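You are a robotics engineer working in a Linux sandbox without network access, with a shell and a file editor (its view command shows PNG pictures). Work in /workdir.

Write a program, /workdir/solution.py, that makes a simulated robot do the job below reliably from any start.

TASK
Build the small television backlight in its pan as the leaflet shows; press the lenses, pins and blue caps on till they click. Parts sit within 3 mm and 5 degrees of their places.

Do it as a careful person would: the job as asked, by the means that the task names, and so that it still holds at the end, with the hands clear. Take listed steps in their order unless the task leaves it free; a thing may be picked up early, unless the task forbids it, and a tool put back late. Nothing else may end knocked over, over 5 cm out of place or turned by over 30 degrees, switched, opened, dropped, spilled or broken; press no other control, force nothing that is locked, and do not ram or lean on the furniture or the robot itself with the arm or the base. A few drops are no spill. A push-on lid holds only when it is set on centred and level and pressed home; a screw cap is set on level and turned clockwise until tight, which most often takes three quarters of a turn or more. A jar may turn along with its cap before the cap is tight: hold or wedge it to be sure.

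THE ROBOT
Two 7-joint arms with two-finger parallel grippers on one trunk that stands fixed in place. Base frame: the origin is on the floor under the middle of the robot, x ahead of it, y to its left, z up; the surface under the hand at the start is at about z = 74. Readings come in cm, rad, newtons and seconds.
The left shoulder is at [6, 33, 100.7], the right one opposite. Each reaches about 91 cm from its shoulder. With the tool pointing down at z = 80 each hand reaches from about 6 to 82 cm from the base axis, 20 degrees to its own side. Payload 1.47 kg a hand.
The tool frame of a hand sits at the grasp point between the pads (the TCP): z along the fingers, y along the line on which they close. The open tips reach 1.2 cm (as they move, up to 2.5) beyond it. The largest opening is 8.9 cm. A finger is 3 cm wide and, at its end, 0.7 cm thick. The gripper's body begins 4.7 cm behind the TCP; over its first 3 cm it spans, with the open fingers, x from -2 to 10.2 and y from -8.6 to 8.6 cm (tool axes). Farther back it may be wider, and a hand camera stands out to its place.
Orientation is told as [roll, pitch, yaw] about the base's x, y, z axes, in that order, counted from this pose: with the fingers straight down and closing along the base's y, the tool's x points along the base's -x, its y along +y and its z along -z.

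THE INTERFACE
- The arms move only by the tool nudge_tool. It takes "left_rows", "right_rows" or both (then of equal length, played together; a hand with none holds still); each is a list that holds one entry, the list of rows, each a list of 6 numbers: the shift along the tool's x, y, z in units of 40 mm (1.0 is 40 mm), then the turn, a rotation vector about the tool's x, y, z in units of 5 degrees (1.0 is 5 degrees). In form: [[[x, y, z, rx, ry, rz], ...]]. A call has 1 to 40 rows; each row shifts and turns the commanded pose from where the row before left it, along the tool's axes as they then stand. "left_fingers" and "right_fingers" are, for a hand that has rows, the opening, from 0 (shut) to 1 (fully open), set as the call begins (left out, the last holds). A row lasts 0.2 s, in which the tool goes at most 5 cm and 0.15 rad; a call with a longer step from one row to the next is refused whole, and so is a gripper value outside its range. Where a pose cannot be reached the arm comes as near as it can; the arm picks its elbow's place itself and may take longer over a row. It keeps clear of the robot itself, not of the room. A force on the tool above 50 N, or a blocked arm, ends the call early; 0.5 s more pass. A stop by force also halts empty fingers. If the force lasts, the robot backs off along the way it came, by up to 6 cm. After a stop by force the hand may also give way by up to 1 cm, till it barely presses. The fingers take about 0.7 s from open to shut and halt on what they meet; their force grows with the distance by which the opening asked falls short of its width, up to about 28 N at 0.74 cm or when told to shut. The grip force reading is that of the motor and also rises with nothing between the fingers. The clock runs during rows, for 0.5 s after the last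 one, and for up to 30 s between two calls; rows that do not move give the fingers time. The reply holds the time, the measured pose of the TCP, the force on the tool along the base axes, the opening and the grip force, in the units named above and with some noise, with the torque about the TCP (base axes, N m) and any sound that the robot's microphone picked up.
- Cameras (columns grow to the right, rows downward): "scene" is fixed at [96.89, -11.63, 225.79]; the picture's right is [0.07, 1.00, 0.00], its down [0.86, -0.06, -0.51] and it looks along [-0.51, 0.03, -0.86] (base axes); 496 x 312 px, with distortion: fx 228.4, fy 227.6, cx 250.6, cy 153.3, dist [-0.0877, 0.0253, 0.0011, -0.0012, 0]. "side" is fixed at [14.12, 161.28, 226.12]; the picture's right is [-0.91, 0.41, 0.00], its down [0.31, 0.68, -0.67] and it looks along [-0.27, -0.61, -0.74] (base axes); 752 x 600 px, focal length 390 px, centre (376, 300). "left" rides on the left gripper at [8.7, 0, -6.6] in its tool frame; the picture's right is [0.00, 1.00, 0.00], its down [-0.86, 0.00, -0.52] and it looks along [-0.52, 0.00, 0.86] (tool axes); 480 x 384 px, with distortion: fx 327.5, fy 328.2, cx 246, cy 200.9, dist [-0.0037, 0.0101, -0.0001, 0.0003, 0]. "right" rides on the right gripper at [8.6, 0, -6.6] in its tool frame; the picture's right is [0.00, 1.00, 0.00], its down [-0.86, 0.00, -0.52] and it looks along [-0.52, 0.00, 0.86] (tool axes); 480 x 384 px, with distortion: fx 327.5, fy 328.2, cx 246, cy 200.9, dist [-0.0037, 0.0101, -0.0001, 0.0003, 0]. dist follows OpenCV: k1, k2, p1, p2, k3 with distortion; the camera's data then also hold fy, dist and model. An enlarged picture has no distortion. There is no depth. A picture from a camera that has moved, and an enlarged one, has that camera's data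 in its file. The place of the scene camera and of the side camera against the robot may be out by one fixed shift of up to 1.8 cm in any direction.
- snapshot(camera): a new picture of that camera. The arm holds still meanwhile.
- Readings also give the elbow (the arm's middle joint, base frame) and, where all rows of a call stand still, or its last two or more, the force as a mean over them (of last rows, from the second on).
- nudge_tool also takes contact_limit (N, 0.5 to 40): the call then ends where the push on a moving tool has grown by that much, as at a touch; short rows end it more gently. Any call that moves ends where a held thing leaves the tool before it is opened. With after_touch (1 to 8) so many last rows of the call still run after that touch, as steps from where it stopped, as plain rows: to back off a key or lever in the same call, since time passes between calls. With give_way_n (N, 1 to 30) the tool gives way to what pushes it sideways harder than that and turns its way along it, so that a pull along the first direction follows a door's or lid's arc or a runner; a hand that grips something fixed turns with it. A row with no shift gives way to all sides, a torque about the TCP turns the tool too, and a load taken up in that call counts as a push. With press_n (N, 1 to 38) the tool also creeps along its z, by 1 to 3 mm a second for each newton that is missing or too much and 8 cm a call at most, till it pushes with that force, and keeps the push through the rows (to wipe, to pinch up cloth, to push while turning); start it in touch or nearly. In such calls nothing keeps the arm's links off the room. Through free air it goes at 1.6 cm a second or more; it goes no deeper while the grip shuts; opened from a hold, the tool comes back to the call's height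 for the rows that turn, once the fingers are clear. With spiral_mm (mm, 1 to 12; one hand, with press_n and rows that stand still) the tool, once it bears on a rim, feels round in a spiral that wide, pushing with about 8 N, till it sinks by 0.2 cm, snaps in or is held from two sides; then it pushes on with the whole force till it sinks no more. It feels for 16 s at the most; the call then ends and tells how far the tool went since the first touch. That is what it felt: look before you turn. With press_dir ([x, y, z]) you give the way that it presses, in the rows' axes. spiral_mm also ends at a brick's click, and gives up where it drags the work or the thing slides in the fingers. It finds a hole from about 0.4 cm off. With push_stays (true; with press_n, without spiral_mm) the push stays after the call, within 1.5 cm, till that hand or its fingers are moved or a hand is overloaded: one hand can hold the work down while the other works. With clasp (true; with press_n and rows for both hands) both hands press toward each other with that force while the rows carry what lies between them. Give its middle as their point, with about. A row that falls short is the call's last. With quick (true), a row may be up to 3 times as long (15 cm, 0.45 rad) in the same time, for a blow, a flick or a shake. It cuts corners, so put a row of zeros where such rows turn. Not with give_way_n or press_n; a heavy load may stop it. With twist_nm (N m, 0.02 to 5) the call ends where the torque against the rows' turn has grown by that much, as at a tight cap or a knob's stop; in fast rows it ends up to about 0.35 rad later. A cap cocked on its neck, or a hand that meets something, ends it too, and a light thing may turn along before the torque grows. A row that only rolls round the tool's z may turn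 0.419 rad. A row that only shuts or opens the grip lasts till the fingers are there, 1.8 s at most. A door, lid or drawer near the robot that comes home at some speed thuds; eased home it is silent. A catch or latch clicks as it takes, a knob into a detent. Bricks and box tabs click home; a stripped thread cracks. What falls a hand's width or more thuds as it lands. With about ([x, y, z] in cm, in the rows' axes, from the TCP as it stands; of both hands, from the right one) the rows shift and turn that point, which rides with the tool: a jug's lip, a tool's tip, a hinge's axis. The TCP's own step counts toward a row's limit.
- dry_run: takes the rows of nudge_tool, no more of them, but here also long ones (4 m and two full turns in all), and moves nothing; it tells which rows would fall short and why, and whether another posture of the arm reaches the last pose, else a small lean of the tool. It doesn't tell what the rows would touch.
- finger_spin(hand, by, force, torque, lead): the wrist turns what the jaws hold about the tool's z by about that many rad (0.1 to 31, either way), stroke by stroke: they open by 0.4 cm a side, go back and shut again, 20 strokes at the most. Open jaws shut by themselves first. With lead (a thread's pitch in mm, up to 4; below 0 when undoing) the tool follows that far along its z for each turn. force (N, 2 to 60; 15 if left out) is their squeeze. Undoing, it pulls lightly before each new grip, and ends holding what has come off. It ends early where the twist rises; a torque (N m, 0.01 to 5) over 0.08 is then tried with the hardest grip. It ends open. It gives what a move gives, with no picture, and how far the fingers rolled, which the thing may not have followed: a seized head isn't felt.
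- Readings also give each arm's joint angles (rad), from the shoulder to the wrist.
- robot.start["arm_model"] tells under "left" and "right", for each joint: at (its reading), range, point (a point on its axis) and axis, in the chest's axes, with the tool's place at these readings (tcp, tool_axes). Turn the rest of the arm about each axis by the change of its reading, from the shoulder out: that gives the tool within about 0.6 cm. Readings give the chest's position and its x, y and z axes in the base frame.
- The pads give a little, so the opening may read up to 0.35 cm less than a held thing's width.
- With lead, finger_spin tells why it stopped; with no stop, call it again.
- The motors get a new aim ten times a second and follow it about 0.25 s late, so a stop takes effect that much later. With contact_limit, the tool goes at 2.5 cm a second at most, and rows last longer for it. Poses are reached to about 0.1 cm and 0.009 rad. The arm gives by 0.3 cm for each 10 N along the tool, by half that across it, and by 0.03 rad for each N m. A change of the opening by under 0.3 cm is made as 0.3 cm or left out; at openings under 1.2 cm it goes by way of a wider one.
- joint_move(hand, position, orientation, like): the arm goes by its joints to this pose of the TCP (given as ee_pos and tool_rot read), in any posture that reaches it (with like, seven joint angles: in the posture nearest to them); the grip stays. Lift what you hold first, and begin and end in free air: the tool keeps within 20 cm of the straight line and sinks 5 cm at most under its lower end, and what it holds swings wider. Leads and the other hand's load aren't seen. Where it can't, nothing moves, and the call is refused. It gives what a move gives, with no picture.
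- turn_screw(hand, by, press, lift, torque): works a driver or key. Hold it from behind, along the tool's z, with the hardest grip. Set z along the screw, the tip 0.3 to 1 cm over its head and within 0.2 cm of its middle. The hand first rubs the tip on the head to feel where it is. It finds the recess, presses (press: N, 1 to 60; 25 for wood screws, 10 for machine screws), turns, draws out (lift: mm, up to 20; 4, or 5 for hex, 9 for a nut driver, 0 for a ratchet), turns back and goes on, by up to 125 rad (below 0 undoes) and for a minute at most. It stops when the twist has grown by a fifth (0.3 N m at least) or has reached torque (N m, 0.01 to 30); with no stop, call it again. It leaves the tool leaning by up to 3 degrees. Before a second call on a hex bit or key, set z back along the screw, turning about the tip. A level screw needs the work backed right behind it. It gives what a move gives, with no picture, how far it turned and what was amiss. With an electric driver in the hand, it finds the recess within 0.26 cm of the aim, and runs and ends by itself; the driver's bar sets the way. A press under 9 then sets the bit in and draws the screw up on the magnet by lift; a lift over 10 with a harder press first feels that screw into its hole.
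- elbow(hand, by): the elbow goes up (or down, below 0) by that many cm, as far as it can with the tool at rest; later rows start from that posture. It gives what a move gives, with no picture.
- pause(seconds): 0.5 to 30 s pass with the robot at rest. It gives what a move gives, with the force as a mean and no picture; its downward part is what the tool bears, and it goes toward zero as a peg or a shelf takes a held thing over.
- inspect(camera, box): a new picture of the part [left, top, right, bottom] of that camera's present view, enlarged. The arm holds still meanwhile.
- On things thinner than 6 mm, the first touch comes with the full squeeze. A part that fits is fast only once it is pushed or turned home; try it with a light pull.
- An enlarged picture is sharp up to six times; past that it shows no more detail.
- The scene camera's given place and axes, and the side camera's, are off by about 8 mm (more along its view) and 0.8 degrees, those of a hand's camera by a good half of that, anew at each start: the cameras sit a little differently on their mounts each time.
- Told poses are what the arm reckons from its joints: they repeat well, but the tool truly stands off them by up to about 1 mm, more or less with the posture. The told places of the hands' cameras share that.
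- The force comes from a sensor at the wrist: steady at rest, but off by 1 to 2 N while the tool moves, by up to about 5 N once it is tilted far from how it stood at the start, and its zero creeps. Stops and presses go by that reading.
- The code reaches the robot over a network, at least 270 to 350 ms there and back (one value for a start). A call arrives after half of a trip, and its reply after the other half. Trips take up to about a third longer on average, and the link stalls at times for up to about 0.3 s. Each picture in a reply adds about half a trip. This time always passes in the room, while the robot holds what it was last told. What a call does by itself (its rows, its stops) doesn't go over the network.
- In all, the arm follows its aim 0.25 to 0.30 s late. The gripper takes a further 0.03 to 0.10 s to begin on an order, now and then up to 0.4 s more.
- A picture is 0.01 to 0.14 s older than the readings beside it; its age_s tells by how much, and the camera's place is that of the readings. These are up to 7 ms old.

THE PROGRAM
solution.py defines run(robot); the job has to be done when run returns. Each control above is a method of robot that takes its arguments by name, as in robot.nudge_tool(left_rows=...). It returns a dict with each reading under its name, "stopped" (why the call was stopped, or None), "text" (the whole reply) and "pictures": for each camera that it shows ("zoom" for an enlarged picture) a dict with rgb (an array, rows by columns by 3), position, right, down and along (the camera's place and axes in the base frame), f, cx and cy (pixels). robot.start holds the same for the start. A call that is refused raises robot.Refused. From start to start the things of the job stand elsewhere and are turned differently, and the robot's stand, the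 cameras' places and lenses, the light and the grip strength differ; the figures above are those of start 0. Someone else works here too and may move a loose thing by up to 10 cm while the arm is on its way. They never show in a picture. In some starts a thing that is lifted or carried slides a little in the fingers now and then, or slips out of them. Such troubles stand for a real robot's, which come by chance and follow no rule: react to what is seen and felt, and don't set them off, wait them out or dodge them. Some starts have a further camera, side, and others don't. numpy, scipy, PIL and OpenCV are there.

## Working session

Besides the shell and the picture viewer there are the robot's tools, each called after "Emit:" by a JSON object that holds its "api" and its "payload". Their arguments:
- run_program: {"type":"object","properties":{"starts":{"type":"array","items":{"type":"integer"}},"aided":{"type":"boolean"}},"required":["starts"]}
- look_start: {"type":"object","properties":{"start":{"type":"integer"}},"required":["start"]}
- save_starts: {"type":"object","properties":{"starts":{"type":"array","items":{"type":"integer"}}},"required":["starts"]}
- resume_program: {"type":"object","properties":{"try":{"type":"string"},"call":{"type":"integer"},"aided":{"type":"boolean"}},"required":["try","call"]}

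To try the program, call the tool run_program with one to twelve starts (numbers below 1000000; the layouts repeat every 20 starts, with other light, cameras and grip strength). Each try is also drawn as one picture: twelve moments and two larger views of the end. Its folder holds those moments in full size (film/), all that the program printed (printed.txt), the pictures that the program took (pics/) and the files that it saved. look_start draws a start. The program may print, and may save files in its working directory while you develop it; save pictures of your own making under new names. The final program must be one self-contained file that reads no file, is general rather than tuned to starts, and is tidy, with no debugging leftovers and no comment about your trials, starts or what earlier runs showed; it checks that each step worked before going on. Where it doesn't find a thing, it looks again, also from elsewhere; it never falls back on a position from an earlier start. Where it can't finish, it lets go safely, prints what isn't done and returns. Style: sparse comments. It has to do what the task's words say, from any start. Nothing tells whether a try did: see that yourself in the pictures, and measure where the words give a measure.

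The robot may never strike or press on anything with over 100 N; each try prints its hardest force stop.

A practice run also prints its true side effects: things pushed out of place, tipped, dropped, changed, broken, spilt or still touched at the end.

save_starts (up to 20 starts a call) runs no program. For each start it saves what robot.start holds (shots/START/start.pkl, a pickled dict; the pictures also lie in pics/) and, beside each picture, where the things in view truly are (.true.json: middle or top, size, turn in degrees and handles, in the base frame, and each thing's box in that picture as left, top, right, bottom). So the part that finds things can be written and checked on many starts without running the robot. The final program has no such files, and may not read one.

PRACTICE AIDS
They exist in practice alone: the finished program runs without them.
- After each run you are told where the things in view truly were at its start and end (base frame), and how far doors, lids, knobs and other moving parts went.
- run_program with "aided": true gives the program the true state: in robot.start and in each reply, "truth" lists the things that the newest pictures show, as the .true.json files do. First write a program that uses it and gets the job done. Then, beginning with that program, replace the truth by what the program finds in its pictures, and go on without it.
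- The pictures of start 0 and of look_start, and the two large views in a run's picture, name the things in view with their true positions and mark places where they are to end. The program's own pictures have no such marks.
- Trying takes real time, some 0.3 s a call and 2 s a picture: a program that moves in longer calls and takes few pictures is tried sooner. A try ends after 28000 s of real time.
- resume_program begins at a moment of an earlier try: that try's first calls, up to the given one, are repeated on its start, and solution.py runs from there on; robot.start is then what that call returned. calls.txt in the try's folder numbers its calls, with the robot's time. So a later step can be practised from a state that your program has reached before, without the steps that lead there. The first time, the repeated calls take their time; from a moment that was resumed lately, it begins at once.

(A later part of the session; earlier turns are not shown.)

```bash
cd /workdir && cat src/26_survey.py src/28_bench.py
```

```text
def plan_views(views, step, z, blur=0.0):
    """Each view laid flat at height z: its colours, where it has any, and where it looks the most steeply."""
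    points = grid(step, z)
    layers, slants = [], []
    for view in views:
        uv = view.project(points)
        valid = view.holds(uv, 1) & ((points - view.pose.p) @ view.pose.axis > 5)
        valid = cv2.erode(valid.astype(np.uint8), np.ones((5, 5), np.uint8)) > 0
        layers.append((view.sample(uv, blur), valid))
        slants.append(np.where(valid, np.linalg.norm((points - view.pose.p)[..., :2], axis=-1), 1e3))
    steepest = np.argmin(slants, axis=0)
    return [(image, valid, valid & (steepest == k)) for k, (image, valid) in enumerate(layers)]


def peaks(score, radius, count, floor):
    score = score.astype(np.float32)
    top = (score >= cv2.dilate(score, np.ones((2 * radius + 1,) * 2, np.uint8))) & (score > floor)
    return sorted(map(tuple, np.argwhere(top)), key=lambda k: -score[k])[:count]


def outlines(views, kind, table, count, step=0.2):
    """Places and turns at which the kind's outline shows best."""
    z = table + kind.level
    slope = np.zeros(grid(step, z).shape[:2] + (2,), np.float32)
    for image, _, mine in plan_views(views, step, z, 0.8):
        grey = image @ np.float32([0.5, 0.35, 0.15])
        slope[mine] = np.stack([cv2.Sobel(grey, cv2.CV_32F, *d, scale=0.25) for d in ((0, 1), (1, 0))], -1)[mine]
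    slope /= np.sqrt(np.sum(slope ** 2, -1, keepdims=True) + 8.0 ** 2)
    ways = [np.maximum(slope @ np.float32([np.cos(a), np.sin(a)]), 0) ** 4 for a in np.arange(24) * np.pi / 12]
    ways += [np.maximum(ways[k], ways[(k + 12) % 24]) for k in range(24)]
    pad, (nx, ny) = int(16 / step), slope.shape[:2]
    ways = [np.pad(cv2.blur(cv2.dilate(w, np.ones((3, 3), np.uint8)), (3, 3)), pad) for w in ways]
    rows = kind.shape.edges(1e3 * UP)
    rows = rows[::max(1, len(rows) // 90)]
    best, turns = np.zeros((nx, ny), np.float32), np.zeros((nx, ny))
    for yaw in np.arange(0, kind.period, 3.0):
        cells = np.round(rows[:, :3] @ rot_z(yaw).T / step).astype(int) + pad
        bins = np.round((np.degrees(np.arctan2(rows[:, 4], rows[:, 3])) + yaw + np.where(rows[:, 6] < 0, -90, 90)) / 15)
        score = np.zeros((nx, ny), np.float32)
        for (i, j, _), k in zip(cells, bins.astype(int) % 24 + 24 * (rows[:, 6] == 0)):
            score += ways[k][i:i + nx, j:j + ny]
        turns[score > best] = yaw
        best = np.maximum(best, score)
    return [lying(*(AREA[0] + step * np.array(k)), table, turns[k]) for k in peaks(best / len(rows), 4, count, 0.2)]


def showing(views, kind, pose, count=4):
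    """The views that show the most of a thing, the nearest first."""
    corners = pose(np.vstack([kind.hull, kind.middle]))
    shares = [np.mean(v.holds(v.project(corners))) for v in views]
    order = sorted(range(len(views)), key=lambda k: norm(views[k].pose.p - pose.p) - 20 * shares[k])
    return [views[k] for k in order if shares[k] > 0.3][:count]


def find_large(views, kind, table, taken=()):
    """The best fit of a large kind, away from the places that others have taken."""
    found = []
    for guess in [g for g in outlines(views, kind, table, 16) if all(norm(flat(g.p - p)) > 6 for p in taken)][:6]:
        for base in (2.0, 0.0) if kind is DIFFUSER else (0.0,):
            near = showing(views, kind, guess.shifted(base * UP))
            if near:
                p = near[0].at_height(near[0].project(guess.p + kind.level * UP), table + kind.level - (kind is DIFFUSER) * (2 - base))
                found.append(fit(near, kind.shape, Pose(flat(p) + (table + base) * UP, guess.R),
                                 (0.5, 0.5, 0.1, 0.4, 0.4, 2.5), (0.9, 0.35, 0.15)))
    return sorted([pose for pose in found if pose.score > 0.5 and pose.seen > 0.4], key=lambda pose: -pose.score)[:1]


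YELLOW, BLUE, WHITE = vec(0.5, 0.5, -1.0), vec(-1.0, 0.0, 1.0), vec(0.55, 0.0, 0.45)


def spots(view, hue, radius, z, floor, spare=0, skip=None):
    """Pixels that stand out in this hue against a ring round them, of which so many twelfths may be alike."""
    scale = view.f[0] / norm(view.at_height(view.c, z) - view.pose.p)
    shrink = min(1.0, 10.0 / (radius * scale))
    image = cv2.resize(view.rgb, None, fx=shrink, fy=shrink, interpolation=cv2.INTER_AREA)
    r = radius * scale * shrink
    field = cv2.GaussianBlur(np.log(image.astype(np.float32) + 10) @ np.float32(hue), (0, 0), 0.12 * r)
    pad, (h, w) = int(r) + 1, field.shape
    if skip is not None and not skip.all():
        skip = cv2.resize(skip.astype(np.uint8), (w, h)) > 0
        field[skip] = np.median(field[~skip])
    wide = np.pad(field, pad, mode="edge")
    offsets = [np.round(pad + r * vec(np.cos(a), np.sin(a))).astype(int) for a in np.arange(12) * np.pi / 6]
    excess = field - np.sort([wide[i:i + h, j:j + w] for i, j in offsets], axis=0)[-1 - spare]
    score = cv2.GaussianBlur(np.maximum(excess, 0), (0, 0), 0.15 * r)
    found = [((vec(j, i) + 0.5) / shrink - 0.5, float(score[i, j])) for i, j in peaks(score, int(0.4 * r), 60, floor)]
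    return [(uv, strength) for uv, strength in found if view.holds(uv, 2)]


def tint(views, points, hue):
    """The mean hue at each of the points, over the views that show it."""
    total, count = 0, 0
    for view in views:
        uv = view.project(points)
        total = total + np.log(view.sample(uv[None], 0.5)[0] + 10) @ hue * view.holds(uv)
        count = count + view.holds(uv)
    return np.where(count > 0, total / np.maximum(count, 1), np.nan)


def lit(views, pose):
    """How many of a strip's two LEDs stand out in yellow."""
    yellow = tint(views, pose([(u + d, 0, 0.25) for u in (-2.7, 2.7) for d in (0, -0.7, 0.7)]), YELLOW).reshape(2, 3)
    return int(np.sum(yellow[:, 0] - np.fmax(yellow[:, 1], yellow[:, 2]) > 0.2))


def led_pairs(views, table):
    guesses = []
    for view in views:
        leds = [(view.at_height(uv, table + 1.0), s) for uv, s in spots(view, YELLOW, 0.55, table + 1.0, 0.15, 1)]
        for k, (a, first) in enumerate(leds):
            for b, second in leds[:k]:
                if 4.2 < norm(b - a) < 6.2:
                    guess = Pose((a + b) / 2, rot_z(heading(b - a)))
                    guess.score, guess.view = min(first, second), view
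                    guesses.append(guess)
    return distinct(guesses, 0.6, 8)


def find_strips(views, table):
    guesses = led_pairs(views, table)
    for guess in outlines(views, STRIP, table, 12):
        guess = guess.shifted(STRIP.level * UP)
        guesses += [guess] if showing(views, STRIP, guess) else []
    found = []
    for guess in guesses:
        near = showing(views, STRIP, guess, 3) or [guess.view]
        source, fits = getattr(guess, "view", near[0]), []
        for z in (0.0, 0.7, 1.5):
            p = source.at_height(source.project(guess.p), table + z + 0.2) - 0.2 * UP
            pose = fit(near, STRIP.shape, Pose(p, guess.R), (0.3, 0.3, 0.4, 10, 10, 3), (0.7, 0.35, 0.2, 0.12))
            pose.lit = lit(near, pose)
            if pose.lit and pose.p[2] > table - 0.4 and pose.score > 0.7 - 0.2 * pose.lit:
                pose.score += 0.3 * (pose.lit - 2)
                fits.append(pose)
        found += fits
    sure = distinct([pose for pose in found if pose.lit == 2], 1.0, 15)
    return distinct(sure + [p for p in found if all(norm(flat(p.p - q.p)) > 2.2 for q in sure)], 1.0, 15)


def find_covered_strips(views, table, heights):
    """Strips of which only a part shows between other things."""
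    open_views = [copy.copy(view) for view in views]
    for view in open_views:
        view.hidden = view.hidden | heights.shade(view, table)
    found = []
    for guess in outlines(views, STRIP, table, 60):
        near = showing(open_views, STRIP, guess, 3)
        if near and np.mean(heights.at(guess(STRIP.solid)) > table + 0.05) < 0.75:
            pose = fit(near, STRIP.shape, guess, (0.5, 0.5, 0.05, 1, 1, 3), (0.9, 0.35, 0.15))
            middle, sides = [tint(near, pose([(u, v, 0.16) for u in np.arange(-5, 5, 0.3) for v in across]), WHITE)
                             for across in ((-0.55, 0.55), (-1.3, 1.3))]
            if pose.score > 0.55 and np.sum(middle - sides > 0.25) > max(12, 0.8 * np.sum(np.isfinite(middle - sides))):
                found.append(pose)
    return distinct(found, 2.0)


def distinct(poses, apart, turned=180):
    kept = []
    for pose in sorted(poses, key=lambda p: -p.score):
        if all(norm(flat(pose.p - q.p)) > apart or abs(wrap(pose.yaw - q.yaw, 180)) > turned for q in kept):
            kept.append(pose)
    return kept


def bare_bench(views, table):
    """Where some view shows the bench's own colour, which has less red than anything that stands on it."""
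    bare = np.zeros(grid(2 * CELL, table).shape[:2], bool)
    for image, valid, _ in plan_views(views, 2 * CELL, table, 1.0):
        red = np.log((image[..., 0] + 10) / (image[..., 1] + 10))
        if valid.any():
            bare |= valid & (red < np.percentile(red[valid], 15) + 0.11) & (image[..., 1] > 35)
    return cv2.resize(bare.astype(np.uint8), None, fx=2, fy=2, interpolation=cv2.INTER_NEAREST)


def stances(kind):
    """Turns from which to start the fit of a round part."""
    leans = (0, 40, 75, 106, 180) if kind is PIN else (0, 90, 180)
    return [rot_z(az) @ rot_y(lean) for lean in leans for az in (range(0, 360, 30) if lean % 180 else (0,))]


def resting(kind, rot, point, z):
    """The pose with the part's middle over the point and its lowest spot at height z."""
    r, h = kind.shape.r, kind.shape.z
    low = np.min(h * rot[2, 2] - r * np.sqrt(max(0.0, 1 - rot[2, 2] ** 2)))
    return Pose(vec(*(point - rot @ kind.middle)[:2], z - low), rot)


def silhouette(view, kind, pose):
    mask = np.zeros(view.rgb.shape[:2], np.uint8)
    rings = [view.project(pose(ring(0, 0, z, r)[:, :3])) for r, z in zip(kind.shape.r, kind.shape.z)]
    for a, b in zip(rings, rings[1:]):
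        cv2.fillConvexPoly(mask, cv2.convexHull(np.round(np.clip(8 * np.vstack([a, b]), -3e4, 3e4)).astype(np.int32)), 1, shift=3)
    return mask


def overlap(views, kind, pose):
    """How well the part's silhouette matches a patch of its own colour."""
    shares = []
    for view in views:
        inside = silhouette(view, kind, pose)
        reach = int(0.4 * view.f[0] / norm(pose.p - view.pose.p)) + 1
        about = cv2.dilate(inside, np.ones((2 * reach + 1,) * 2, np.uint8)) > view.hidden
        inside, values = inside[about] > 0, np.log(view.rgb[about] + 10.0) @ (BLUE if kind is CAP else WHITE)
        if inside.sum() > 20 and (~inside).sum() > 20:
            own, other = np.percentile(values[inside], 60), np.median(values[~inside])
            patch = values > other + max(0.4 * (own - other), 0.08)
            shares.append(np.sum(patch & inside) / np.sum(patch | inside))
    return float(np.mean(shares)) if shares else 0.0


def fit_round(views, kind, point, base, known=None):
    """The best pose of a round part that the first view shows at this point, resting at about this height."""
    uv, fits = views[0].project(point), []
    for rot in stances(kind):
        pose = resting(kind, rot, point, base)
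        pose = resting(kind, rot, views[0].at_height(uv, pose(kind.middle)[2]), base)
        lean = 0.5 if kind is not PIN and abs(rot[2, 2]) > 0.9 else 8.0
        fits.append(fit(views[:2], kind.shape, pose, (0.2, 0.2, 0.1, lean, lean, 10), (0.45, 0.2), 120))
    fits = sorted(fits, key=lambda f: -f.score)[:5] + ([] if known is None else [known])
    fits = [fit(views, kind.shape, f, (0.1, 0.1, 0.1, 3, 3, 5), (0.2, 0.1), 120) for f in fits]
    for pose in fits:
        pose.score = np.sqrt(pose.score * overlap(views, kind, pose))
    return max(fits, key=lambda f: f.score)


def round_guesses(views, kind, heights, table, shaded):
    """Spots that have a round kind's size and hue, the clearest first; shaded leaves out what is known."""
    guesses = []
    hue, radius = (BLUE, 1.15) if kind is CAP else (WHITE, 1.5)
    for view in views:
        skip = (view.hidden > 0) | (shaded and heights.shade(view, table))
        for uv, strength in spots(view, hue, radius, table + 0.6, 0.14, 3, skip):
            ray = view.at_height(np.tile(uv, (40, 1)), table + 0.6 + np.linspace(3.9, 0, 40)[:, None])
            hit = np.r_[ray[:-1, 2] - 0.6 <= heights.at(ray[:-1]), True]
            guess = Pose(ray[-1 if shaded else np.argmax(hit)])
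            guess.score, guess.view = strength, view
            guesses.append(guess)
    return distinct(guesses, 0.8)


def find_on_stands(views, board):
    """The lenses that sit on their stands on the peg board."""
    found = []
    for u, v in STANDS + [(2.0, -2.5), (2.0, 2.5)]:
        guess = Pose(board((u, v, 1.4)))
        near = showing(views, LENS, guess, 3)
        pose = fit(near, LENS.shape, guess, (0.2, 0.2, 0.05, 0, 0, 0), (0.35, 0.15)) if near else None
        if pose and overlap(near, LENS, pose) > 0.5:
            found.append(pose)
    return found
COUNTS = {PAN: 1, BOARD: 1, REST: 1, DIFFUSER: 1, FRAME: 1, REFLECTOR: 1, STRIP: 3, LENS: 6, PIN: 2, CAP: 4}


class Bench:
    """What is known of the work top and of the things on it."""

    def __init__(self, table):
        self.table = table
        self.things, self.ruled_out = [], []
        self.bare = np.zeros(grid(CELL, 0).shape[:2], np.uint8)
        self.trodden = self.bare.copy()
        self.level = np.full(self.bare.shape, table, np.float32)
        self.ground = self.level

    def all(self, kind):
        return [t for t in self.things if t.kind is kind]

    def loose(self, kind):
        return [t for t in self.all(kind) if t.seat is None]

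    def missing(self, kind):
        return COUNTS[kind] - len(self.all(kind))

    @property
    def pan(self):
        return self.all(PAN)[0]

    def move_pan(self, pose):
        self.pan.pose = pose
        for thing in self.things:
            if thing.seat is not None:
                thing.pose = pose @ thing.seat

    def heights(self, *without):
        return Heights(self.ground, [t for t in self.things if t not in without])

    def chart(self, views):
        """Takes whatever is neither bare bench nor a known thing, and lies behind the front edge, as an obstacle."""
        self.bare |= bare_bench(views, self.table)
        self.trodden |= swell((Heights(self.level, self.things).z > self.table).astype(np.uint8), 1.2)
        known = self.bare | self.trodden
        strange = (1 - known) & np.maximum.accumulate(known, axis=0)
        strange = swell(1 - swell(1 - strange, 1.3), 1.3)
        depth = cv2.distanceTransform(strange, cv2.DIST_L2, 3) * CELL
        self.ground = self.level + strange * np.minimum(1.5 + 2.5 * depth, 12.0)

    def add(self, kind, poses):
        for pose in sorted(poses, key=lambda p: -p.score):
            thing = Thing(kind, pose)
            others = [t.middle for t in self.things if t.kind is kind or t.kind.round and kind.round]
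            others += [p for k, p in self.ruled_out if k is kind]
            if self.missing(kind) > 0 and all(norm(flat(thing.middle - p)) > 0.9 for p in others):
                self.things.append(thing)
                if kind is DIFFUSER and pose.p[2] > self.table + 1 and not self.all(BLOCK):
                    self.things.append(Thing(BLOCK, pose))

    def find(self, views, kind, thorough=False):
        """Adds the things of a kind that the views show; thorough also looks on and under other things."""
        if self.missing(kind) <= 0:
            return
        if kind.round:
            if kind is LENS and self.all(BOARD):
                self.add(kind, find_on_stands(views, self.all(BOARD)[0].pose))
            for shaded in (True, False)[:1 + thorough]:
                if self.missing(kind) > 0:
                    self.add(kind, self.find_round(views, kind, shaded))
        elif kind is STRIP:
            self.add(kind, find_strips(views, self.table))
            if self.missing(kind) > 0:
                self.add(kind, find_covered_strips(views, self.table, self.heights()))
        else:
            taken = [t.pose.p for t in self.things if COUNTS.get(t.kind) == 1 and not (thorough and t.kind is PAN)]
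            self.add(kind, find_large(views, kind, self.table, [] if thorough else taken))

    def find_round(self, views, kind, shaded):
        heights, found = Heights(self.level, self.things), []
        placed = [t.middle for t in self.things if t.kind.round and (t.kind is kind or t.kind is not LENS or t.seat is None)]
        known, strange = self.bare | self.trodden, self.ground > self.level
        guesses = []
        for guess in round_guesses(views, kind, heights, self.table, shaded):
            about = cells(guess(ring(0, 0, 0, 1.6)[:, :3]))
            if known[about].mean() > 0.4 and strange[about].mean() < 0.2 and all(norm(flat(guess.p - p)) > 0.9 for p in placed):
                guesses.append(guess)
        for guess in guesses[:10 if shaded else 30]:
            near = [guess.view] + [v for v in showing(views, kind, guess, 3) if v is not guess.view][:2]
            pose = fit_round(near, kind, guess.p, guess.p[2] - 0.6)
            if pose.score > 0.55:
                found.append(pose)
        return found
```

```bash
cd /workdir && cat src/30_hand.py src/34_grasps.py
```

```text
OPEN = 8.9


def tip_at(width):
    """How far the fingertips stand beyond the TCP at this opening."""
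    return -2.85 + np.sqrt(5.4 ** 2 - (width / 2 - 0.95) ** 2)


def hand_boxes(width):
    """The hand as boxes (low corner, high corner) in tool axes, the two finger plates first."""
    h, tip = width / 2, tip_at(width)
    halves = [((-1.5, h, tip - 4.0), (1.5, h + 0.76, tip)),
              ((-1.0, h, tip - 4.5), (1.0, h + 1.4, tip - 1.1)),
              ((-1.6, h, tip - 5.5), (1.6, h + 2.4, tip - 3.2)),
              ((-1.8, h, -5.5), (1.8, 5.5 + 0.35 * width, tip - 5.2))]
    boxes = [box for a, b in halves for box in ((a, b), ((a[0], -b[1], a[2]), (b[0], -a[1], b[2])))]
    boxes += [((-2.2, -6.0, -8.0), (2.2, 6.0, -4.7)), ((2.2, -4.6, -10.0), (10.4, 4.6, -4.7)),
              ((-4.0, -5.5, -24.0), (4.0, 5.5, -8.0))]
    return [(np.array(a, float), np.array(b, float)) for a, b in boxes]


@functools.lru_cache(None)
def hand_points(shut, wide):
    """Points on the hand while it closes from wide to shut: those near the fingertips, and the others."""
    boxes = hand_boxes(wide)
    tip = (tip_at(shut) + tip_at(wide)) / 2
    near = np.vstack([box_points(vec(-1.5, shut / 2 + 0.13, tip - 2.5), vec(1.5, wide / 2 + 0.76, tip), 0.22),
                      box_points(boxes[2][0] + (0, 0.76, 1.4), boxes[2][1], 0.3)])
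    return np.vstack([near, near * vec(1, -1, 1)]), np.vstack([box_points(a, b, 1.1) for a, b in boxes[4:]])


def open_fingers():
    h, tip = 4.44, 1.27
    one = np.vstack([line((1.5, h + 0.753, tip - 1.7), (1.5, h + 0.753, tip - 0.4), -1, step=0.16),
                     line((1.4, h + 0.62, tip - 0.12), (1.4, h + 0.28, tip - 0.12), -1, step=0.06),
                     line((0.9, h + 0.046, tip - 0.12), (-0.9, h + 0.046, tip - 0.12), -1, step=0.18),
                     line((-1.45, h - 0.007, tip - 0.7), (-1.45, h - 0.007, tip - 2.8), -1, step=0.2)])
    return Shape(one, one * vec(1, -1, 1, 1, -1, 1, -1, 1, 1, 1))


def attitude(rot):
    """The (az, tilt, roll) that aim turns into these axes."""
    az, tilt, roll = Rotation.from_matrix(rot @ np.diag([1.0, -1.0, -1.0])).as_euler("ZYX", degrees=True)
    return vec(az, -tilt, roll)


class Arm:
    def __init__(self, robot, side):
        self.robot, self.side = robot, side
        self.sign = 1 if side == "left" else -1
        self.shoulder = vec(*robot.start["chest position"]) + robot.start["arm_model"][side]["point"][0]
        self.read(robot.start)
        self.goal = self.at
        self.asked = OPEN
        self.lens = View(robot.start["pictures"][side])
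        self.mount = self.at.inv() @ self.lens.told
        self.fix, self.calibrated = Pose(), False
        self.load = self.hold = self.grasp = self.wanted = None

    def read(self, reply):
        value = lambda name: np.array(reply[f"{self.side}_{name}"], float)
        rot = Rotation.from_euler("xyz", value("tool_rot")).as_matrix() @ np.diag([-1.0, 1.0, -1.0])
        self.at = Pose(value("ee_pos"), rot)
        self.width, self.force, self.joints = float(value("grip_width")), value("force"), value("joint angles")
        self.reply = reply

    @property
    def eye(self):
        return self.mount @ self.fix

    def bearing(self, p):
        return heading(p - self.shoulder)

    def posture(self, p, rot):
        """For many tool poses, with the elbow up: the reach to spare, the wrist's place, its bend and its twist."""
        z, dot = rot[:, :, 2], lambda a, b: np.sum(a * b, axis=1, keepdims=True)
        hub = p - 24.68 * z
        fore = unit(hub - self.shoulder)
        for k in range(3):
            ahead = unit(fore - dot(fore, z) * z)
            d = hub - 7.6 * ahead - self.shoulder
            span = np.sqrt(dot(d, d))
            slack = 64.89 - span[:, 0] if k == 0 else slack
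            along = np.clip((span ** 2 + 29.76 ** 2 - 35.12 ** 2) / (2 * span), -29.76, 29.76)
            fore = unit(d - along * d / span - np.sqrt(29.76 ** 2 - along ** 2) * unit(UP - d * d[:, 2:] / span ** 2))
        bend = np.degrees(np.arccos(np.clip(dot(fore, z)[:, 0], -1, 1)))
        twist = np.degrees(np.arctan2(dot(ahead, rot[:, :, 1]), dot(ahead, rot[:, :, 0]))[:, 0])
        return slack, self.shoulder + d, bend, twist

    def strain(self, p, rot):
        """How awkward each of these tool poses is; infinite where the arm can't take it."""
        slack, _, bend, twist = self.posture(p, rot)
        cost = (twist / 110) ** 4 + 0.4 * np.maximum(4 - slack, 0) + 0.08 * np.maximum(22 - bend, 0)
        return np.where((slack > 0.8) & (np.abs(twist) < 145), cost, np.inf)

    def clearance(self, heights, tool, shut, wide):
        """By how much the hand stands clear above everything at this pose."""
        near, far = hand_points(round(shut, 1), round(wide, 1))
        gap = heights.gap(tool(near))
        if gap < -2.5:
            return gap
        wrist = self.posture(tool.p[None], tool.R[None])[1] + disc(5.0, -5.5)[::151]
        return min(gap, heights.gap(tool(far), True) - 0.3, heights.gap(wrist, True) - 1.0)

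    def play(self, poses, width=None, rest=0, **options):
        """Runs the tool through the poses, one a row; returns whether it got to the end."""
        if width is not None:
            self.asked = width
            options[f"{self.side}_fingers"] = float(np.clip(width / OPEN, 0, 1))
        poses = list(poses) + [poses[-1] if poses else self.goal] * rest
        self.wanted = poses[-1]
        for k in range(0, len(poses), 40):
            rows = []
            for pose in poses[k:k + 40]:
                step = self.goal.inv() @ pose
                rows.append([float(v) for v in np.r_[step.p / 4, np.degrees(rotvec_of(step.R)) / 5]])
                self.goal = pose
            self.read(self.robot.nudge_tool(**{f"{self.side}_rows": [rows]}, **options))
            if self.reply["stopped"] or "press_n" in options or "out of reach" in self.reply["text"]:
                self.goal = self.at
                return False
        return True

    def path(self, start, end, step=4.0, pivot=None):
        """Poses from start to end; the pivot (tool axes) goes straight and the wrist turns its safe way round."""
        pivot = vec(0, 0, 2.5) if pivot is None else pivot
        a, b = attitude(start.R), attitude(end.R)
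        for angles, pose in ((a, start), (b, end)):
            bearing = self.bearing(pose.p)
            angles[0] = bearing + wrap(angles[0] - bearing)
        p, q = start(pivot), end(pivot)
        n = int(max(1, np.ceil(norm(q - p) / step), np.ceil(np.abs(b - a).sum() / 7.5)))
        rots = [(t, aim(*(a + t * (b - a)))) for t in np.arange(1, n + 1) / n]
        return [Pose(p + t * (q - p) - rot @ pivot, rot) for t, rot in rots]

    def move(self, *poses, step=4.0, pivot=None, **options):
        ends = (self.goal,) + poses
        return self.play([p for a, b in zip(ends, poses) for p in self.path(a, b, step, pivot)], **options)

    def settle(self, pose, point):
        """Takes out what the arm falls short of the pose by, as felt at this point of the tool."""
        for gain in (1.0, 0.7, 0.5):
            miss, twist = pose(point) - self.at(point), rotvec_of(pose.R @ self.at.R.T)
            if norm(miss) > 1.0 or norm(flat(miss)) < 0.04 and abs(miss[2]) < 0.1 and norm(twist) < 0.004:
                break
            rot = turn(gain * twist) @ self.goal.R
            self.play([Pose(self.goal(point) + gain * miss - rot @ point, rot)])

    def lower(self, depth, step, limit):
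        """Goes straight down till the depth or a touch; returns whether it touched."""
        rows = np.linspace(0, depth, max(1, int(np.ceil(depth / step))) + 1)[1:]
        return not self.play([self.goal.shifted(-d * UP) for d in rows], contact_limit=limit)

    def press(self, force, rows, **options):
        """Pushes straight down."""
        self.play([], rest=rows, press_n=force, press_dir=[float(v) for v in -UP @ self.goal.R], **options)

    def grip(self, width):
        self.play([], width=width, rest=3 + int(abs(width - self.width) / 2.5))

    def take(self, thing, hold, grasp):
        self.load, self.hold, self.grasp, self.held_width = thing, hold, grasp, self.width

    def release(self, spare):
        self.load = None
        self.grip(self.width + spare)

    def check_load(self):
        if self.load and self.width < min(self.held_width, self.grasp.width) - 0.45:
            self.load.pose, self.load = self.at @ self.hold, None
            raise Setback("it slipped out of the fingers")

    def is_at(self, pose):
        return norm(self.at.p - pose.p) < 0.7 and norm(rotvec_of(self.at.R @ pose.R.T)) < 0.05

    def unwind(self, pose):
        """Goes to the pose by the joints, with the elbow up and the wrist untwisted."""
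        bearing = self.bearing(pose.p)
        twist = wrap(attitude(pose.R)[0] - bearing)
        like = [-self.sign * np.radians(bearing), 0.2, 0.0, 2.0, 0.0, 0.8, self.sign * np.radians(twist)]
        rpy = Rotation.from_matrix(pose.R @ np.diag([-1.0, 1.0, -1.0])).as_euler("xyz")
        self.read(self.robot.joint_move(hand=self.side, position=pose.p.tolist(), orientation=rpy.tolist(),
                                        like=[float(v) for v in like]))
        self.goal = self.at

    def picture(self, points=None, margin=0.0):
        """A new view, enlarged about the points if there are any."""
        if points is None:
            pic = self.robot.snapshot(camera=self.side)["pictures"][self.side]
        else:
            lens = self.lens
            q = (self.at @ self.eye).inv()(np.reshape(points, (-1, 3)))
            uv, pad = lens.pixels(q), margin * lens.f[0] / max(q[:, 2].min(), 5)
            size = lens.size * np.clip(np.max((np.ptp(uv, axis=0) + 2 * pad) / lens.size), 1 / 6, 1)
            low = np.clip((uv.min(0) + uv.max(0) - size) / 2, 0, lens.size - size)
            box = [int(round(v)) for v in (*low, *(low + size))]
            pic = self.robot.inspect(camera=self.side, box=box)["pictures"]["zoom"]
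        view = View(pic, self.fix)
        view.tool = view.told @ self.mount.inv()
        self.mask(view)
        return view

    def mask(self, view):
        view.hidden[:] = 0
        for low, high in hand_boxes(self.width)[:8]:
            view.cover((view.pose @ self.eye.inv())(box_points(low - 0.02, high + 0.02, 9.0)))

    def calibrate(self, views):
        """Finds how the camera truly sits from the outline of the open fingers in these views."""
        fingers = open_fingers()
        for view in views:
            view.hidden[:] = 0
        scene = lambda x: [(v, (self.mount @ Pose().stepped(x)).inv(), fingers) for v in views]
        x, traces, _ = align(scene, [0.35, 0.35, 0.7, 0.008, 0.008, 0.008], (1.8, 0.4, 0.15, 0.1), 3000)
        score = support(traces)[0]
        if score > 0.55:
            self.fix, self.calibrated = Pose().stepped(x), True
        for view in views:
            view.pose = view.told @ self.fix
            self.mask(view)

    def facing(self, point, az, tilt, distance, low=0.0):
        """The tool pose from which the camera sees the point at this distance, low degrees under its middle."""
        rot = aim(az, tilt)
        ray = self.eye.R @ vec(0, np.sin(np.radians(low)), np.cos(np.radians(low)))
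        return Pose(point - rot @ (self.eye.p + distance * ray), rot)
class Grasp:
    """A way to hold a thing: the tool's pose in the thing's axes, the opening on it and the opening before."""

    def __init__(self, cost, pose, width, spare=0.7, give=0.0, use="fit"):
        self.cost, self.pose, self.width, self.wide, self.give, self.use = cost, pose, width, width + spare, give, use


def pinch(rot, grip, avoid, margin=0.1):
    """The tool pose with these axes, and a width's tip reach less, whose pads best cover grip and keep off avoid."""
    middle = grip.mean(0)
    grip, avoid = (grip - middle) @ rot, (avoid - middle) @ rot
    x = np.arange(-3.0, 3.0, 0.04)[:, None]
    tip = np.where(np.abs(avoid[:, 0] - x) < 1.5 + margin, avoid[:, 2] - margin, 9.0).min(1)
    tip = np.minimum(tip, grip[:, 2].max() + 0.7)
    depth = np.minimum(1.5 - np.abs(grip[:, 0] - x), tip[:, None] - grip[:, 2])
    cover = np.clip(depth, -0.05, 0.4).mean(1)
    k = np.argmax(cover - 0.002 * np.abs(x[:, 0]))
    return Pose(middle + rot @ vec(x[k, 0], 0, tip[k]), rot), cover[k]


def behind_tips(pose, width):
    return pose.shifted(-tip_at(width) * pose.axis)


def by_corner(point, rot, tilt, width):
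    """The tool pose that has the lowest corner of the fingertips at the point."""
    return Pose(point - rot @ vec(-1.5 * np.sign(tilt), 0, tip_at(width)), rot)


def strip_grasps():
    for end, tilt, skew, roll, u in itertools.product((0, 180), (25, 15, 35, 45, 54, -15, -28), (0, -13, 13, -26, 26),
                                                      (0, -13, 13, -26, 26), np.arange(-4.5, 4.6, 1.0)):
        point = rot_z(end) @ vec(u, 0, -0.2 - 0.9 * np.sin(np.radians(abs(roll))))
        cost = abs(tilt - 25) / 20 + abs(skew) / 6 + abs(roll) / 5 + ((u + 0.7) / 2.5) ** 2
        width = 1.8 / np.cos(np.radians(skew)) + 1.5 * np.sin(np.radians(abs(skew)))
        for spare in (0.9, 0.45):
            yield Grasp(cost + 0.6 / spare, by_corner(point, aim(end + skew, tilt, roll), tilt, 1.8), 1.8,
                        width - 1.8 + spare, 0.33, "shift" if roll else "fit")


def frame_grasps():
    places = [(u, -6.6, 0) for u in (0, -2.5, 2.5, -5, 5, -7, 7)] + [(10.6, v, 90) for v in (0, -2.5, 2.5)]
    for half, (u, v, way), end, tilt, roll in itertools.product((0, 180), places, (0, 180), (0, 15, 30, 42), (0, -12, 12)):
        cost = tilt / 25 + abs(roll) / 3 + (np.hypot(u, v) - 6.6) / 3
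        pose = by_corner(vec(u, v, 0.2), aim(way + end, tilt, roll), tilt, 1.6)
        yield Grasp(cost, lying(0, 0, 0, half) @ pose, 1.6, 1.2, 0.1)


def diffuser_grasps():
    tab = np.array([(u, 0, 0.1) for u in np.arange(11.7, 13.3, 0.2)])
    avoid = np.array([(11.5, 0, z) for z in np.arange(-2, 0.3, 0.1)] + [(u, 0, -1.2) for u in np.arange(8, 18, 0.1)])
    for half, end, tilt, roll in itertools.product((0, 180), (0, 180), (0, 15, 30, 42), (0, -10, 10, -20, 20)):
        pose = pinch(aim(end, tilt, roll), tab, avoid)[0]
        yield Grasp(tilt / 25 + abs(roll) / 3 + end / 180, lying(0, 0, 0, half) @ behind_tips(pose, 2.4), 2.4, 1.2)
    for half, end, tilt, skew in itertools.product((0, 180), (0, 180), (30, 45), (-30, -15, 15, 30)):
        pose = by_corner(vec(12.6, 0, -0.5), aim(end + skew, tilt), tilt, 2.4)
        yield Grasp(abs(skew) / 5, lying(0, 0, 0, half) @ pose, 2.4, 1.6, use="shift")


def reflector_grasps():
    places = [(u, -5.85, 0) for u in (0, -2, 2, -4, 4, -6, 6)] + [(9.85, v, 90) for v in (0, -2, 2)]
    for half, (u, v, way), end, tilt in itertools.product((0, 180), places, (0, 180), (0, 15, 30, 42)):
        wall = Pose((u, v, 1.78), rot_z(way) @ rot_x(26))
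        pose = wall @ by_corner(vec(0, 0, -0.7 - tilt / 60), aim(end, tilt), tilt, 0.5)
        yield Grasp(tilt / 12 + (np.hypot(u, v) - 5.85) / 3, lying(0, 0, 0, half) @ pose, 0.1, 1.3)


# For each round kind: the stretches (from, to, radius) by which it can be gripped, the best first, and the
# height that the pads must stay above when it goes in.
WAISTS = {LENS: ([(0.1, 0.58, 0.88)], 0.02), CAP: ([(0.15, 1.15, 0.65)], 0.15),
          PIN: ([(0.4, 1.05, 0.42), (0.02, 0.11, 0.7), (-0.35, -0.1, 0.2)], 0.13)}
# The leans at which it rests, each with the leans from which it settles there.
RESTS = {LENS: [(0, 0, 35), (90, 75, 105), (180, 140, 180)], CAP: [(0, 0, 33), (90, 60, 122), (180, 147, 180)],
         PIN: [(38.5, 32, 46), (106, 62, 150), (180, 151, 180)]}
STROKE = 66


def ground_line(kind, rot, down):
    """Points along the plane on which the turned part would stand if this way were down."""
    reach = np.max(kind.solid[::7] @ rot.T @ down)
    return reach * down + np.outer(np.arange(-5, 5, 0.05), np.cross(EY, down))


@functools.lru_cache(None)
def round_pinch(kind, lean, tilt, skew, waist, use):
    """A tool pose in the axes of a part that leans toward the camera's side, and how well the pads cover it."""
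    low, high, radius = WAISTS[kind][0][waist]
    rot, tool = rot_z(skew) @ rot_y(lean), aim(0, tilt)
    points = kind.solid[np.hypot(kind.solid[:, 0], kind.solid[:, 1]) > radius + 0.1] @ rot.T
    avoid = [points[np.abs(points[:, 1]) > radius - 0.05], ground_line(kind, rot, -UP)]
    if use == "fit":
        avoid.append(rot @ (WAISTS[kind][1] * UP) + np.outer(np.arange(-5, 5, 0.05), rot[:, 0]))
    elif use == "turn":
        avoid.append(ground_line(kind, rot, rot_y(STROKE - tilt) @ -UP))
    pose, cover = pinch(tool, np.outer(np.linspace(low, high, 7), rot[:, 2]), np.vstack(avoid))
    return Pose(rot=rot.T) @ behind_tips(pose, 2 * radius), cover


def round_grasps(kind, pose):
    lean = round(angle(pose.axis, UP))
    level = min(lean, 180 - lean) < 12
    lean = 180 * (lean > 90) if level else lean
    turns = [(az, 1) for az in range(0, 360, 12)] if level else [(heading(pose.axis), 1), (heading(pose.axis), -1)]
    for (az, side), tilt, skew, waist in itertools.product(turns, (25, 15, 35, 45, 54, 7, 0, -7), (0,) if level else (0, -15, 15, -30, 30),
                                                           range(len(WAISTS[kind][0]))):
        stance = rot_z(az) @ rot_y(lean) @ rot_z(90 - 90 * side)
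        use, cost = "shift", abs(tilt - 25) / 25
        if waist == 0 and not skew and -8 <= tilt + side * lean <= 50:
            use, cost = "fit", abs(tilt - 25) / 40 + abs(tilt + side * lean - 25) / 25
        elif side > 0 and abs(skew) < 20 and (waist == 0 or lean > 150):
            ends = [rest for rest, _, high in RESTS[kind] if lean - (STROKE - tilt) <= high and rest < lean - 25]
            use, cost = ("turn", abs(tilt) / 25) if ends else (use, cost)
        tool, cover = round_pinch(kind, side * lean, tilt, skew, waist, use)
        if cover > 0.08:
            width = 2 * WAISTS[kind][0][waist][2]
            for spare, roll in ((1.0, 0), (0.5, 0)) + (((1.0, -14), (1.0, 14)) if use == "shift" else ()):
                rolled = tool @ Pose((0, 0, 2.5), rot_x(roll)) @ Pose((0, 0, -2.5))
                yield Grasp(cost + 6 * (0.4 - cover) + abs(skew) / 8 + abs(roll) / 5 + waist + 0.7 / spare,
                            Pose(rot=pose.R.T @ stance) @ rolled, width, spare + abs(skew) / 25, 0.2, use)


@functools.lru_cache(None)
def fixed_grasps(kind):
    return list({STRIP: strip_grasps, FRAME: frame_grasps, DIFFUSER: diffuser_grasps, REFLECTOR: reflector_grasps}[kind]())


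def stack(poses):
    return np.array([p.p for p in poses]), np.array([p.R for p in poses])


# For each kind: its seats in the pan, how far above its seat it first meets anything, how far above it may
# be let go, and how far the fingers open to let go.
SEATS = {STRIP: ([lying(u, 0, BED, 90) for u in BEDS], 0.6, 0.1, 0.8),
         LENS: ([lying(u, v, BED + 0.16) for u, v in LEDS], 0.2, 0.1, 0.8),
         REFLECTOR: ([lying(0, 0, BED + 0.16)], 1.9, 1.8, 0.9),
         PIN: ([lying(u, v, SOCKET + 0.01) for u, v in SOCKETS], 0.55, 0.1, 0.8),
         DIFFUSER: ([lying(0, 0, RIM)], POST_TOP - RIM, 0.1, 0.8),
         FRAME: ([lying(0, 0, RIM + 0.2)], POST_TOP - RIM - 0.2, 0.2, 0.8),
         CAP: ([lying(u, v, RIM + 1.1) for u, v in POSTS], POST_TOP - RIM - 1.1, 0.1, 0.8)}


def plan_seat(arm, heights, pan, kind, hold, width, seats):
    """The easiest (cost, seat, turn about it) for a part that sits at hold in the tool's axes, or None."""
    turns = range(0, 360, 12) if kind.round else (0, 180)
    options = [(seat, yaw) for seat in seats for yaw in turns]
    back = hold.inv()
    p, rot = stack([pan @ seat @ lying(0, 0, 0, yaw) for seat, yaw in options])
    p, rot = p + rot @ back.p, rot @ back.R
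    costs = arm.strain(p, rot) + np.where((rot[:, 2, 2] < -0.55) & (rot[:, 2, 0] > -0.5), 0, np.inf)
    for k in np.argsort(costs)[:40]:
        if np.isfinite(costs[k]):
            gap = arm.clearance(heights, Pose(p[k], rot[k]), width, width + SEATS[kind][3])
            if gap > -SEATS[kind][2]:
                return costs[k] - 2 * min(gap, 0), *options[k]
    return None


def plan_pick(arms, bench, thing, seats, present=None):
    """The easiest (cost, arm, grasp) for the thing, or None; present is an (arm, grasp) to keep near to."""
    kind, heights = thing.kind, bench.heights(thing)
    grasps = list(round_grasps(kind, thing.pose)) if kind.round else fixed_grasps(kind)
    if not grasps:
        return None
    p, rot = stack([g.pose for g in grasps])
    p, rot = thing.pose(p), thing.pose.R @ rot
    detour = {"fit": 0.0, "turn": 8.0, "shift": 16.0}
    own = np.array([g.cost + detour[g.use] for g in grasps])
    own[(rot[:, 2, 2] > -0.55) | (rot[:, 2, 0] < -0.4)] = np.inf
    unlike = lambda tool: np.linalg.norm(p - tool.p, axis=1) + 3 * np.linalg.norm(rot - tool.R, axis=(1, 2))
    for tool in thing.missed:
        own += 5 * np.exp(-unlike(tool) / 2.5)
    best, onward = None, {}
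    for arm in arms:
        costs = own + arm.strain(p, rot)
        if present:
            costs += 0.3 * np.minimum(unlike(present[1]), 4) if arm is present[0] else 1.5
        for k in np.argsort(costs)[:2500]:
            if costs[k] >= (best[0] if best else np.inf):
                break
            grasp, tool = grasps[k], Pose(p[k], rot[k])
            gap = arm.clearance(heights, tool, grasp.width, grasp.wide)
            if gap < -grasp.give:
                continue
            cost = costs[k] - 6 * min(gap, 0)
            if grasp.use == "fit":
                key = (arm.side, *np.round(rot[k, 2], 2)) if kind.round else (arm.side, *np.round(grasp.pose.p, 2))
                if key not in onward:
                    onward[key] = plan_seat(arm, heights, bench.pan.pose, kind, grasp.pose.inv(), grasp.width, seats)
                cost += onward[key][0] if onward[key] else detour["shift"]
            if not best or cost < best[0]:
                best = cost, arm, grasp
    return best


def plan_rest(arm, helper, bench, thing):
    """The tool pose at which to set down what the arm holds, so that it lies handy for the helper."""
    kind, hold, heights = thing.kind, arm.hold, bench.heights(thing)
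    free = (bench.bare > 0) & (heights.z < bench.table + 0.01)
    room = cv2.distanceTransform(free.astype(np.uint8), cv2.DIST_L2, 5) * CELL
    spots = grid(1.5, 0.0).reshape(-1, 3)
    spots = spots[(room[cells(spots)] > 2.0) & (np.linalg.norm(spots - flat(helper.shoulder), axis=1) < 70)]
    _, tilt, roll = attitude(arm.goal.R)
    stances = [(0.0, tilt, roll)]
    if arm.grasp.use == "turn":
        lean = lambda t: angle(aim(0, t) @ hold.axis, UP)
        stances = [(0.1 * abs(lean(t) - rest), t, 0) for t in range(30, STROKE + 5, 3) for rest, low, high in RESTS[kind]
                   if low <= lean(t) <= high and rest < lean(tilt) - 25] + [(20.0, tilt, roll)]
    rots = [(cost, aim(az, t, r)) for cost, t, r in stances for az in range(0, 360, 15)]
    p, rot, costs = [], [], []
    for cost, r in rots:
        part = Pose(r @ hold.p, r @ hold.R)
        points = part(kind.solid[::len(kind.solid) // 40 + 1]) - flat(part(kind.middle))
        away = np.degrees(np.arctan2(*(spots - helper.shoulder)[:, 1::-1].T))
        own = cost + 0.25 * np.maximum(np.linalg.norm(spots - flat(helper.shoulder), axis=1) - 57, 0)
        own += 0.02 * np.linalg.norm(spots - flat(arm.goal.p), axis=1)
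        least = room[cells(spots[:, None] + points)].min(1)
        own += np.where(least > 0.4, 0.8 * np.maximum(3.5 - least, 0) ** 2, np.inf)
        if kind.round and 20 < angle(part.axis, UP) < 160:
            own += 0.06 * np.maximum(np.abs(wrap(heading(part.axis) - away)) - 80, 0)
        p.append(spots - flat(part(kind.middle)) + (bench.table - part(kind.underside)[:, 2].min()) * UP)
        rot.append(np.broadcast_to(r, (len(spots), 3, 3)))
        costs.append(own)
    p, rot, costs = np.vstack(p), np.vstack(rot), np.concatenate(costs)
    costs += arm.strain(p, rot)
    for k in np.argsort(costs)[:3000]:
        if np.isfinite(costs[k]) and arm.clearance(heights, Pose(p[k], rot[k]), arm.width, arm.width + 1.2) > -0.3:
            return Pose(p[k], rot[k])
    return thing.pose @ hold.inv()
```

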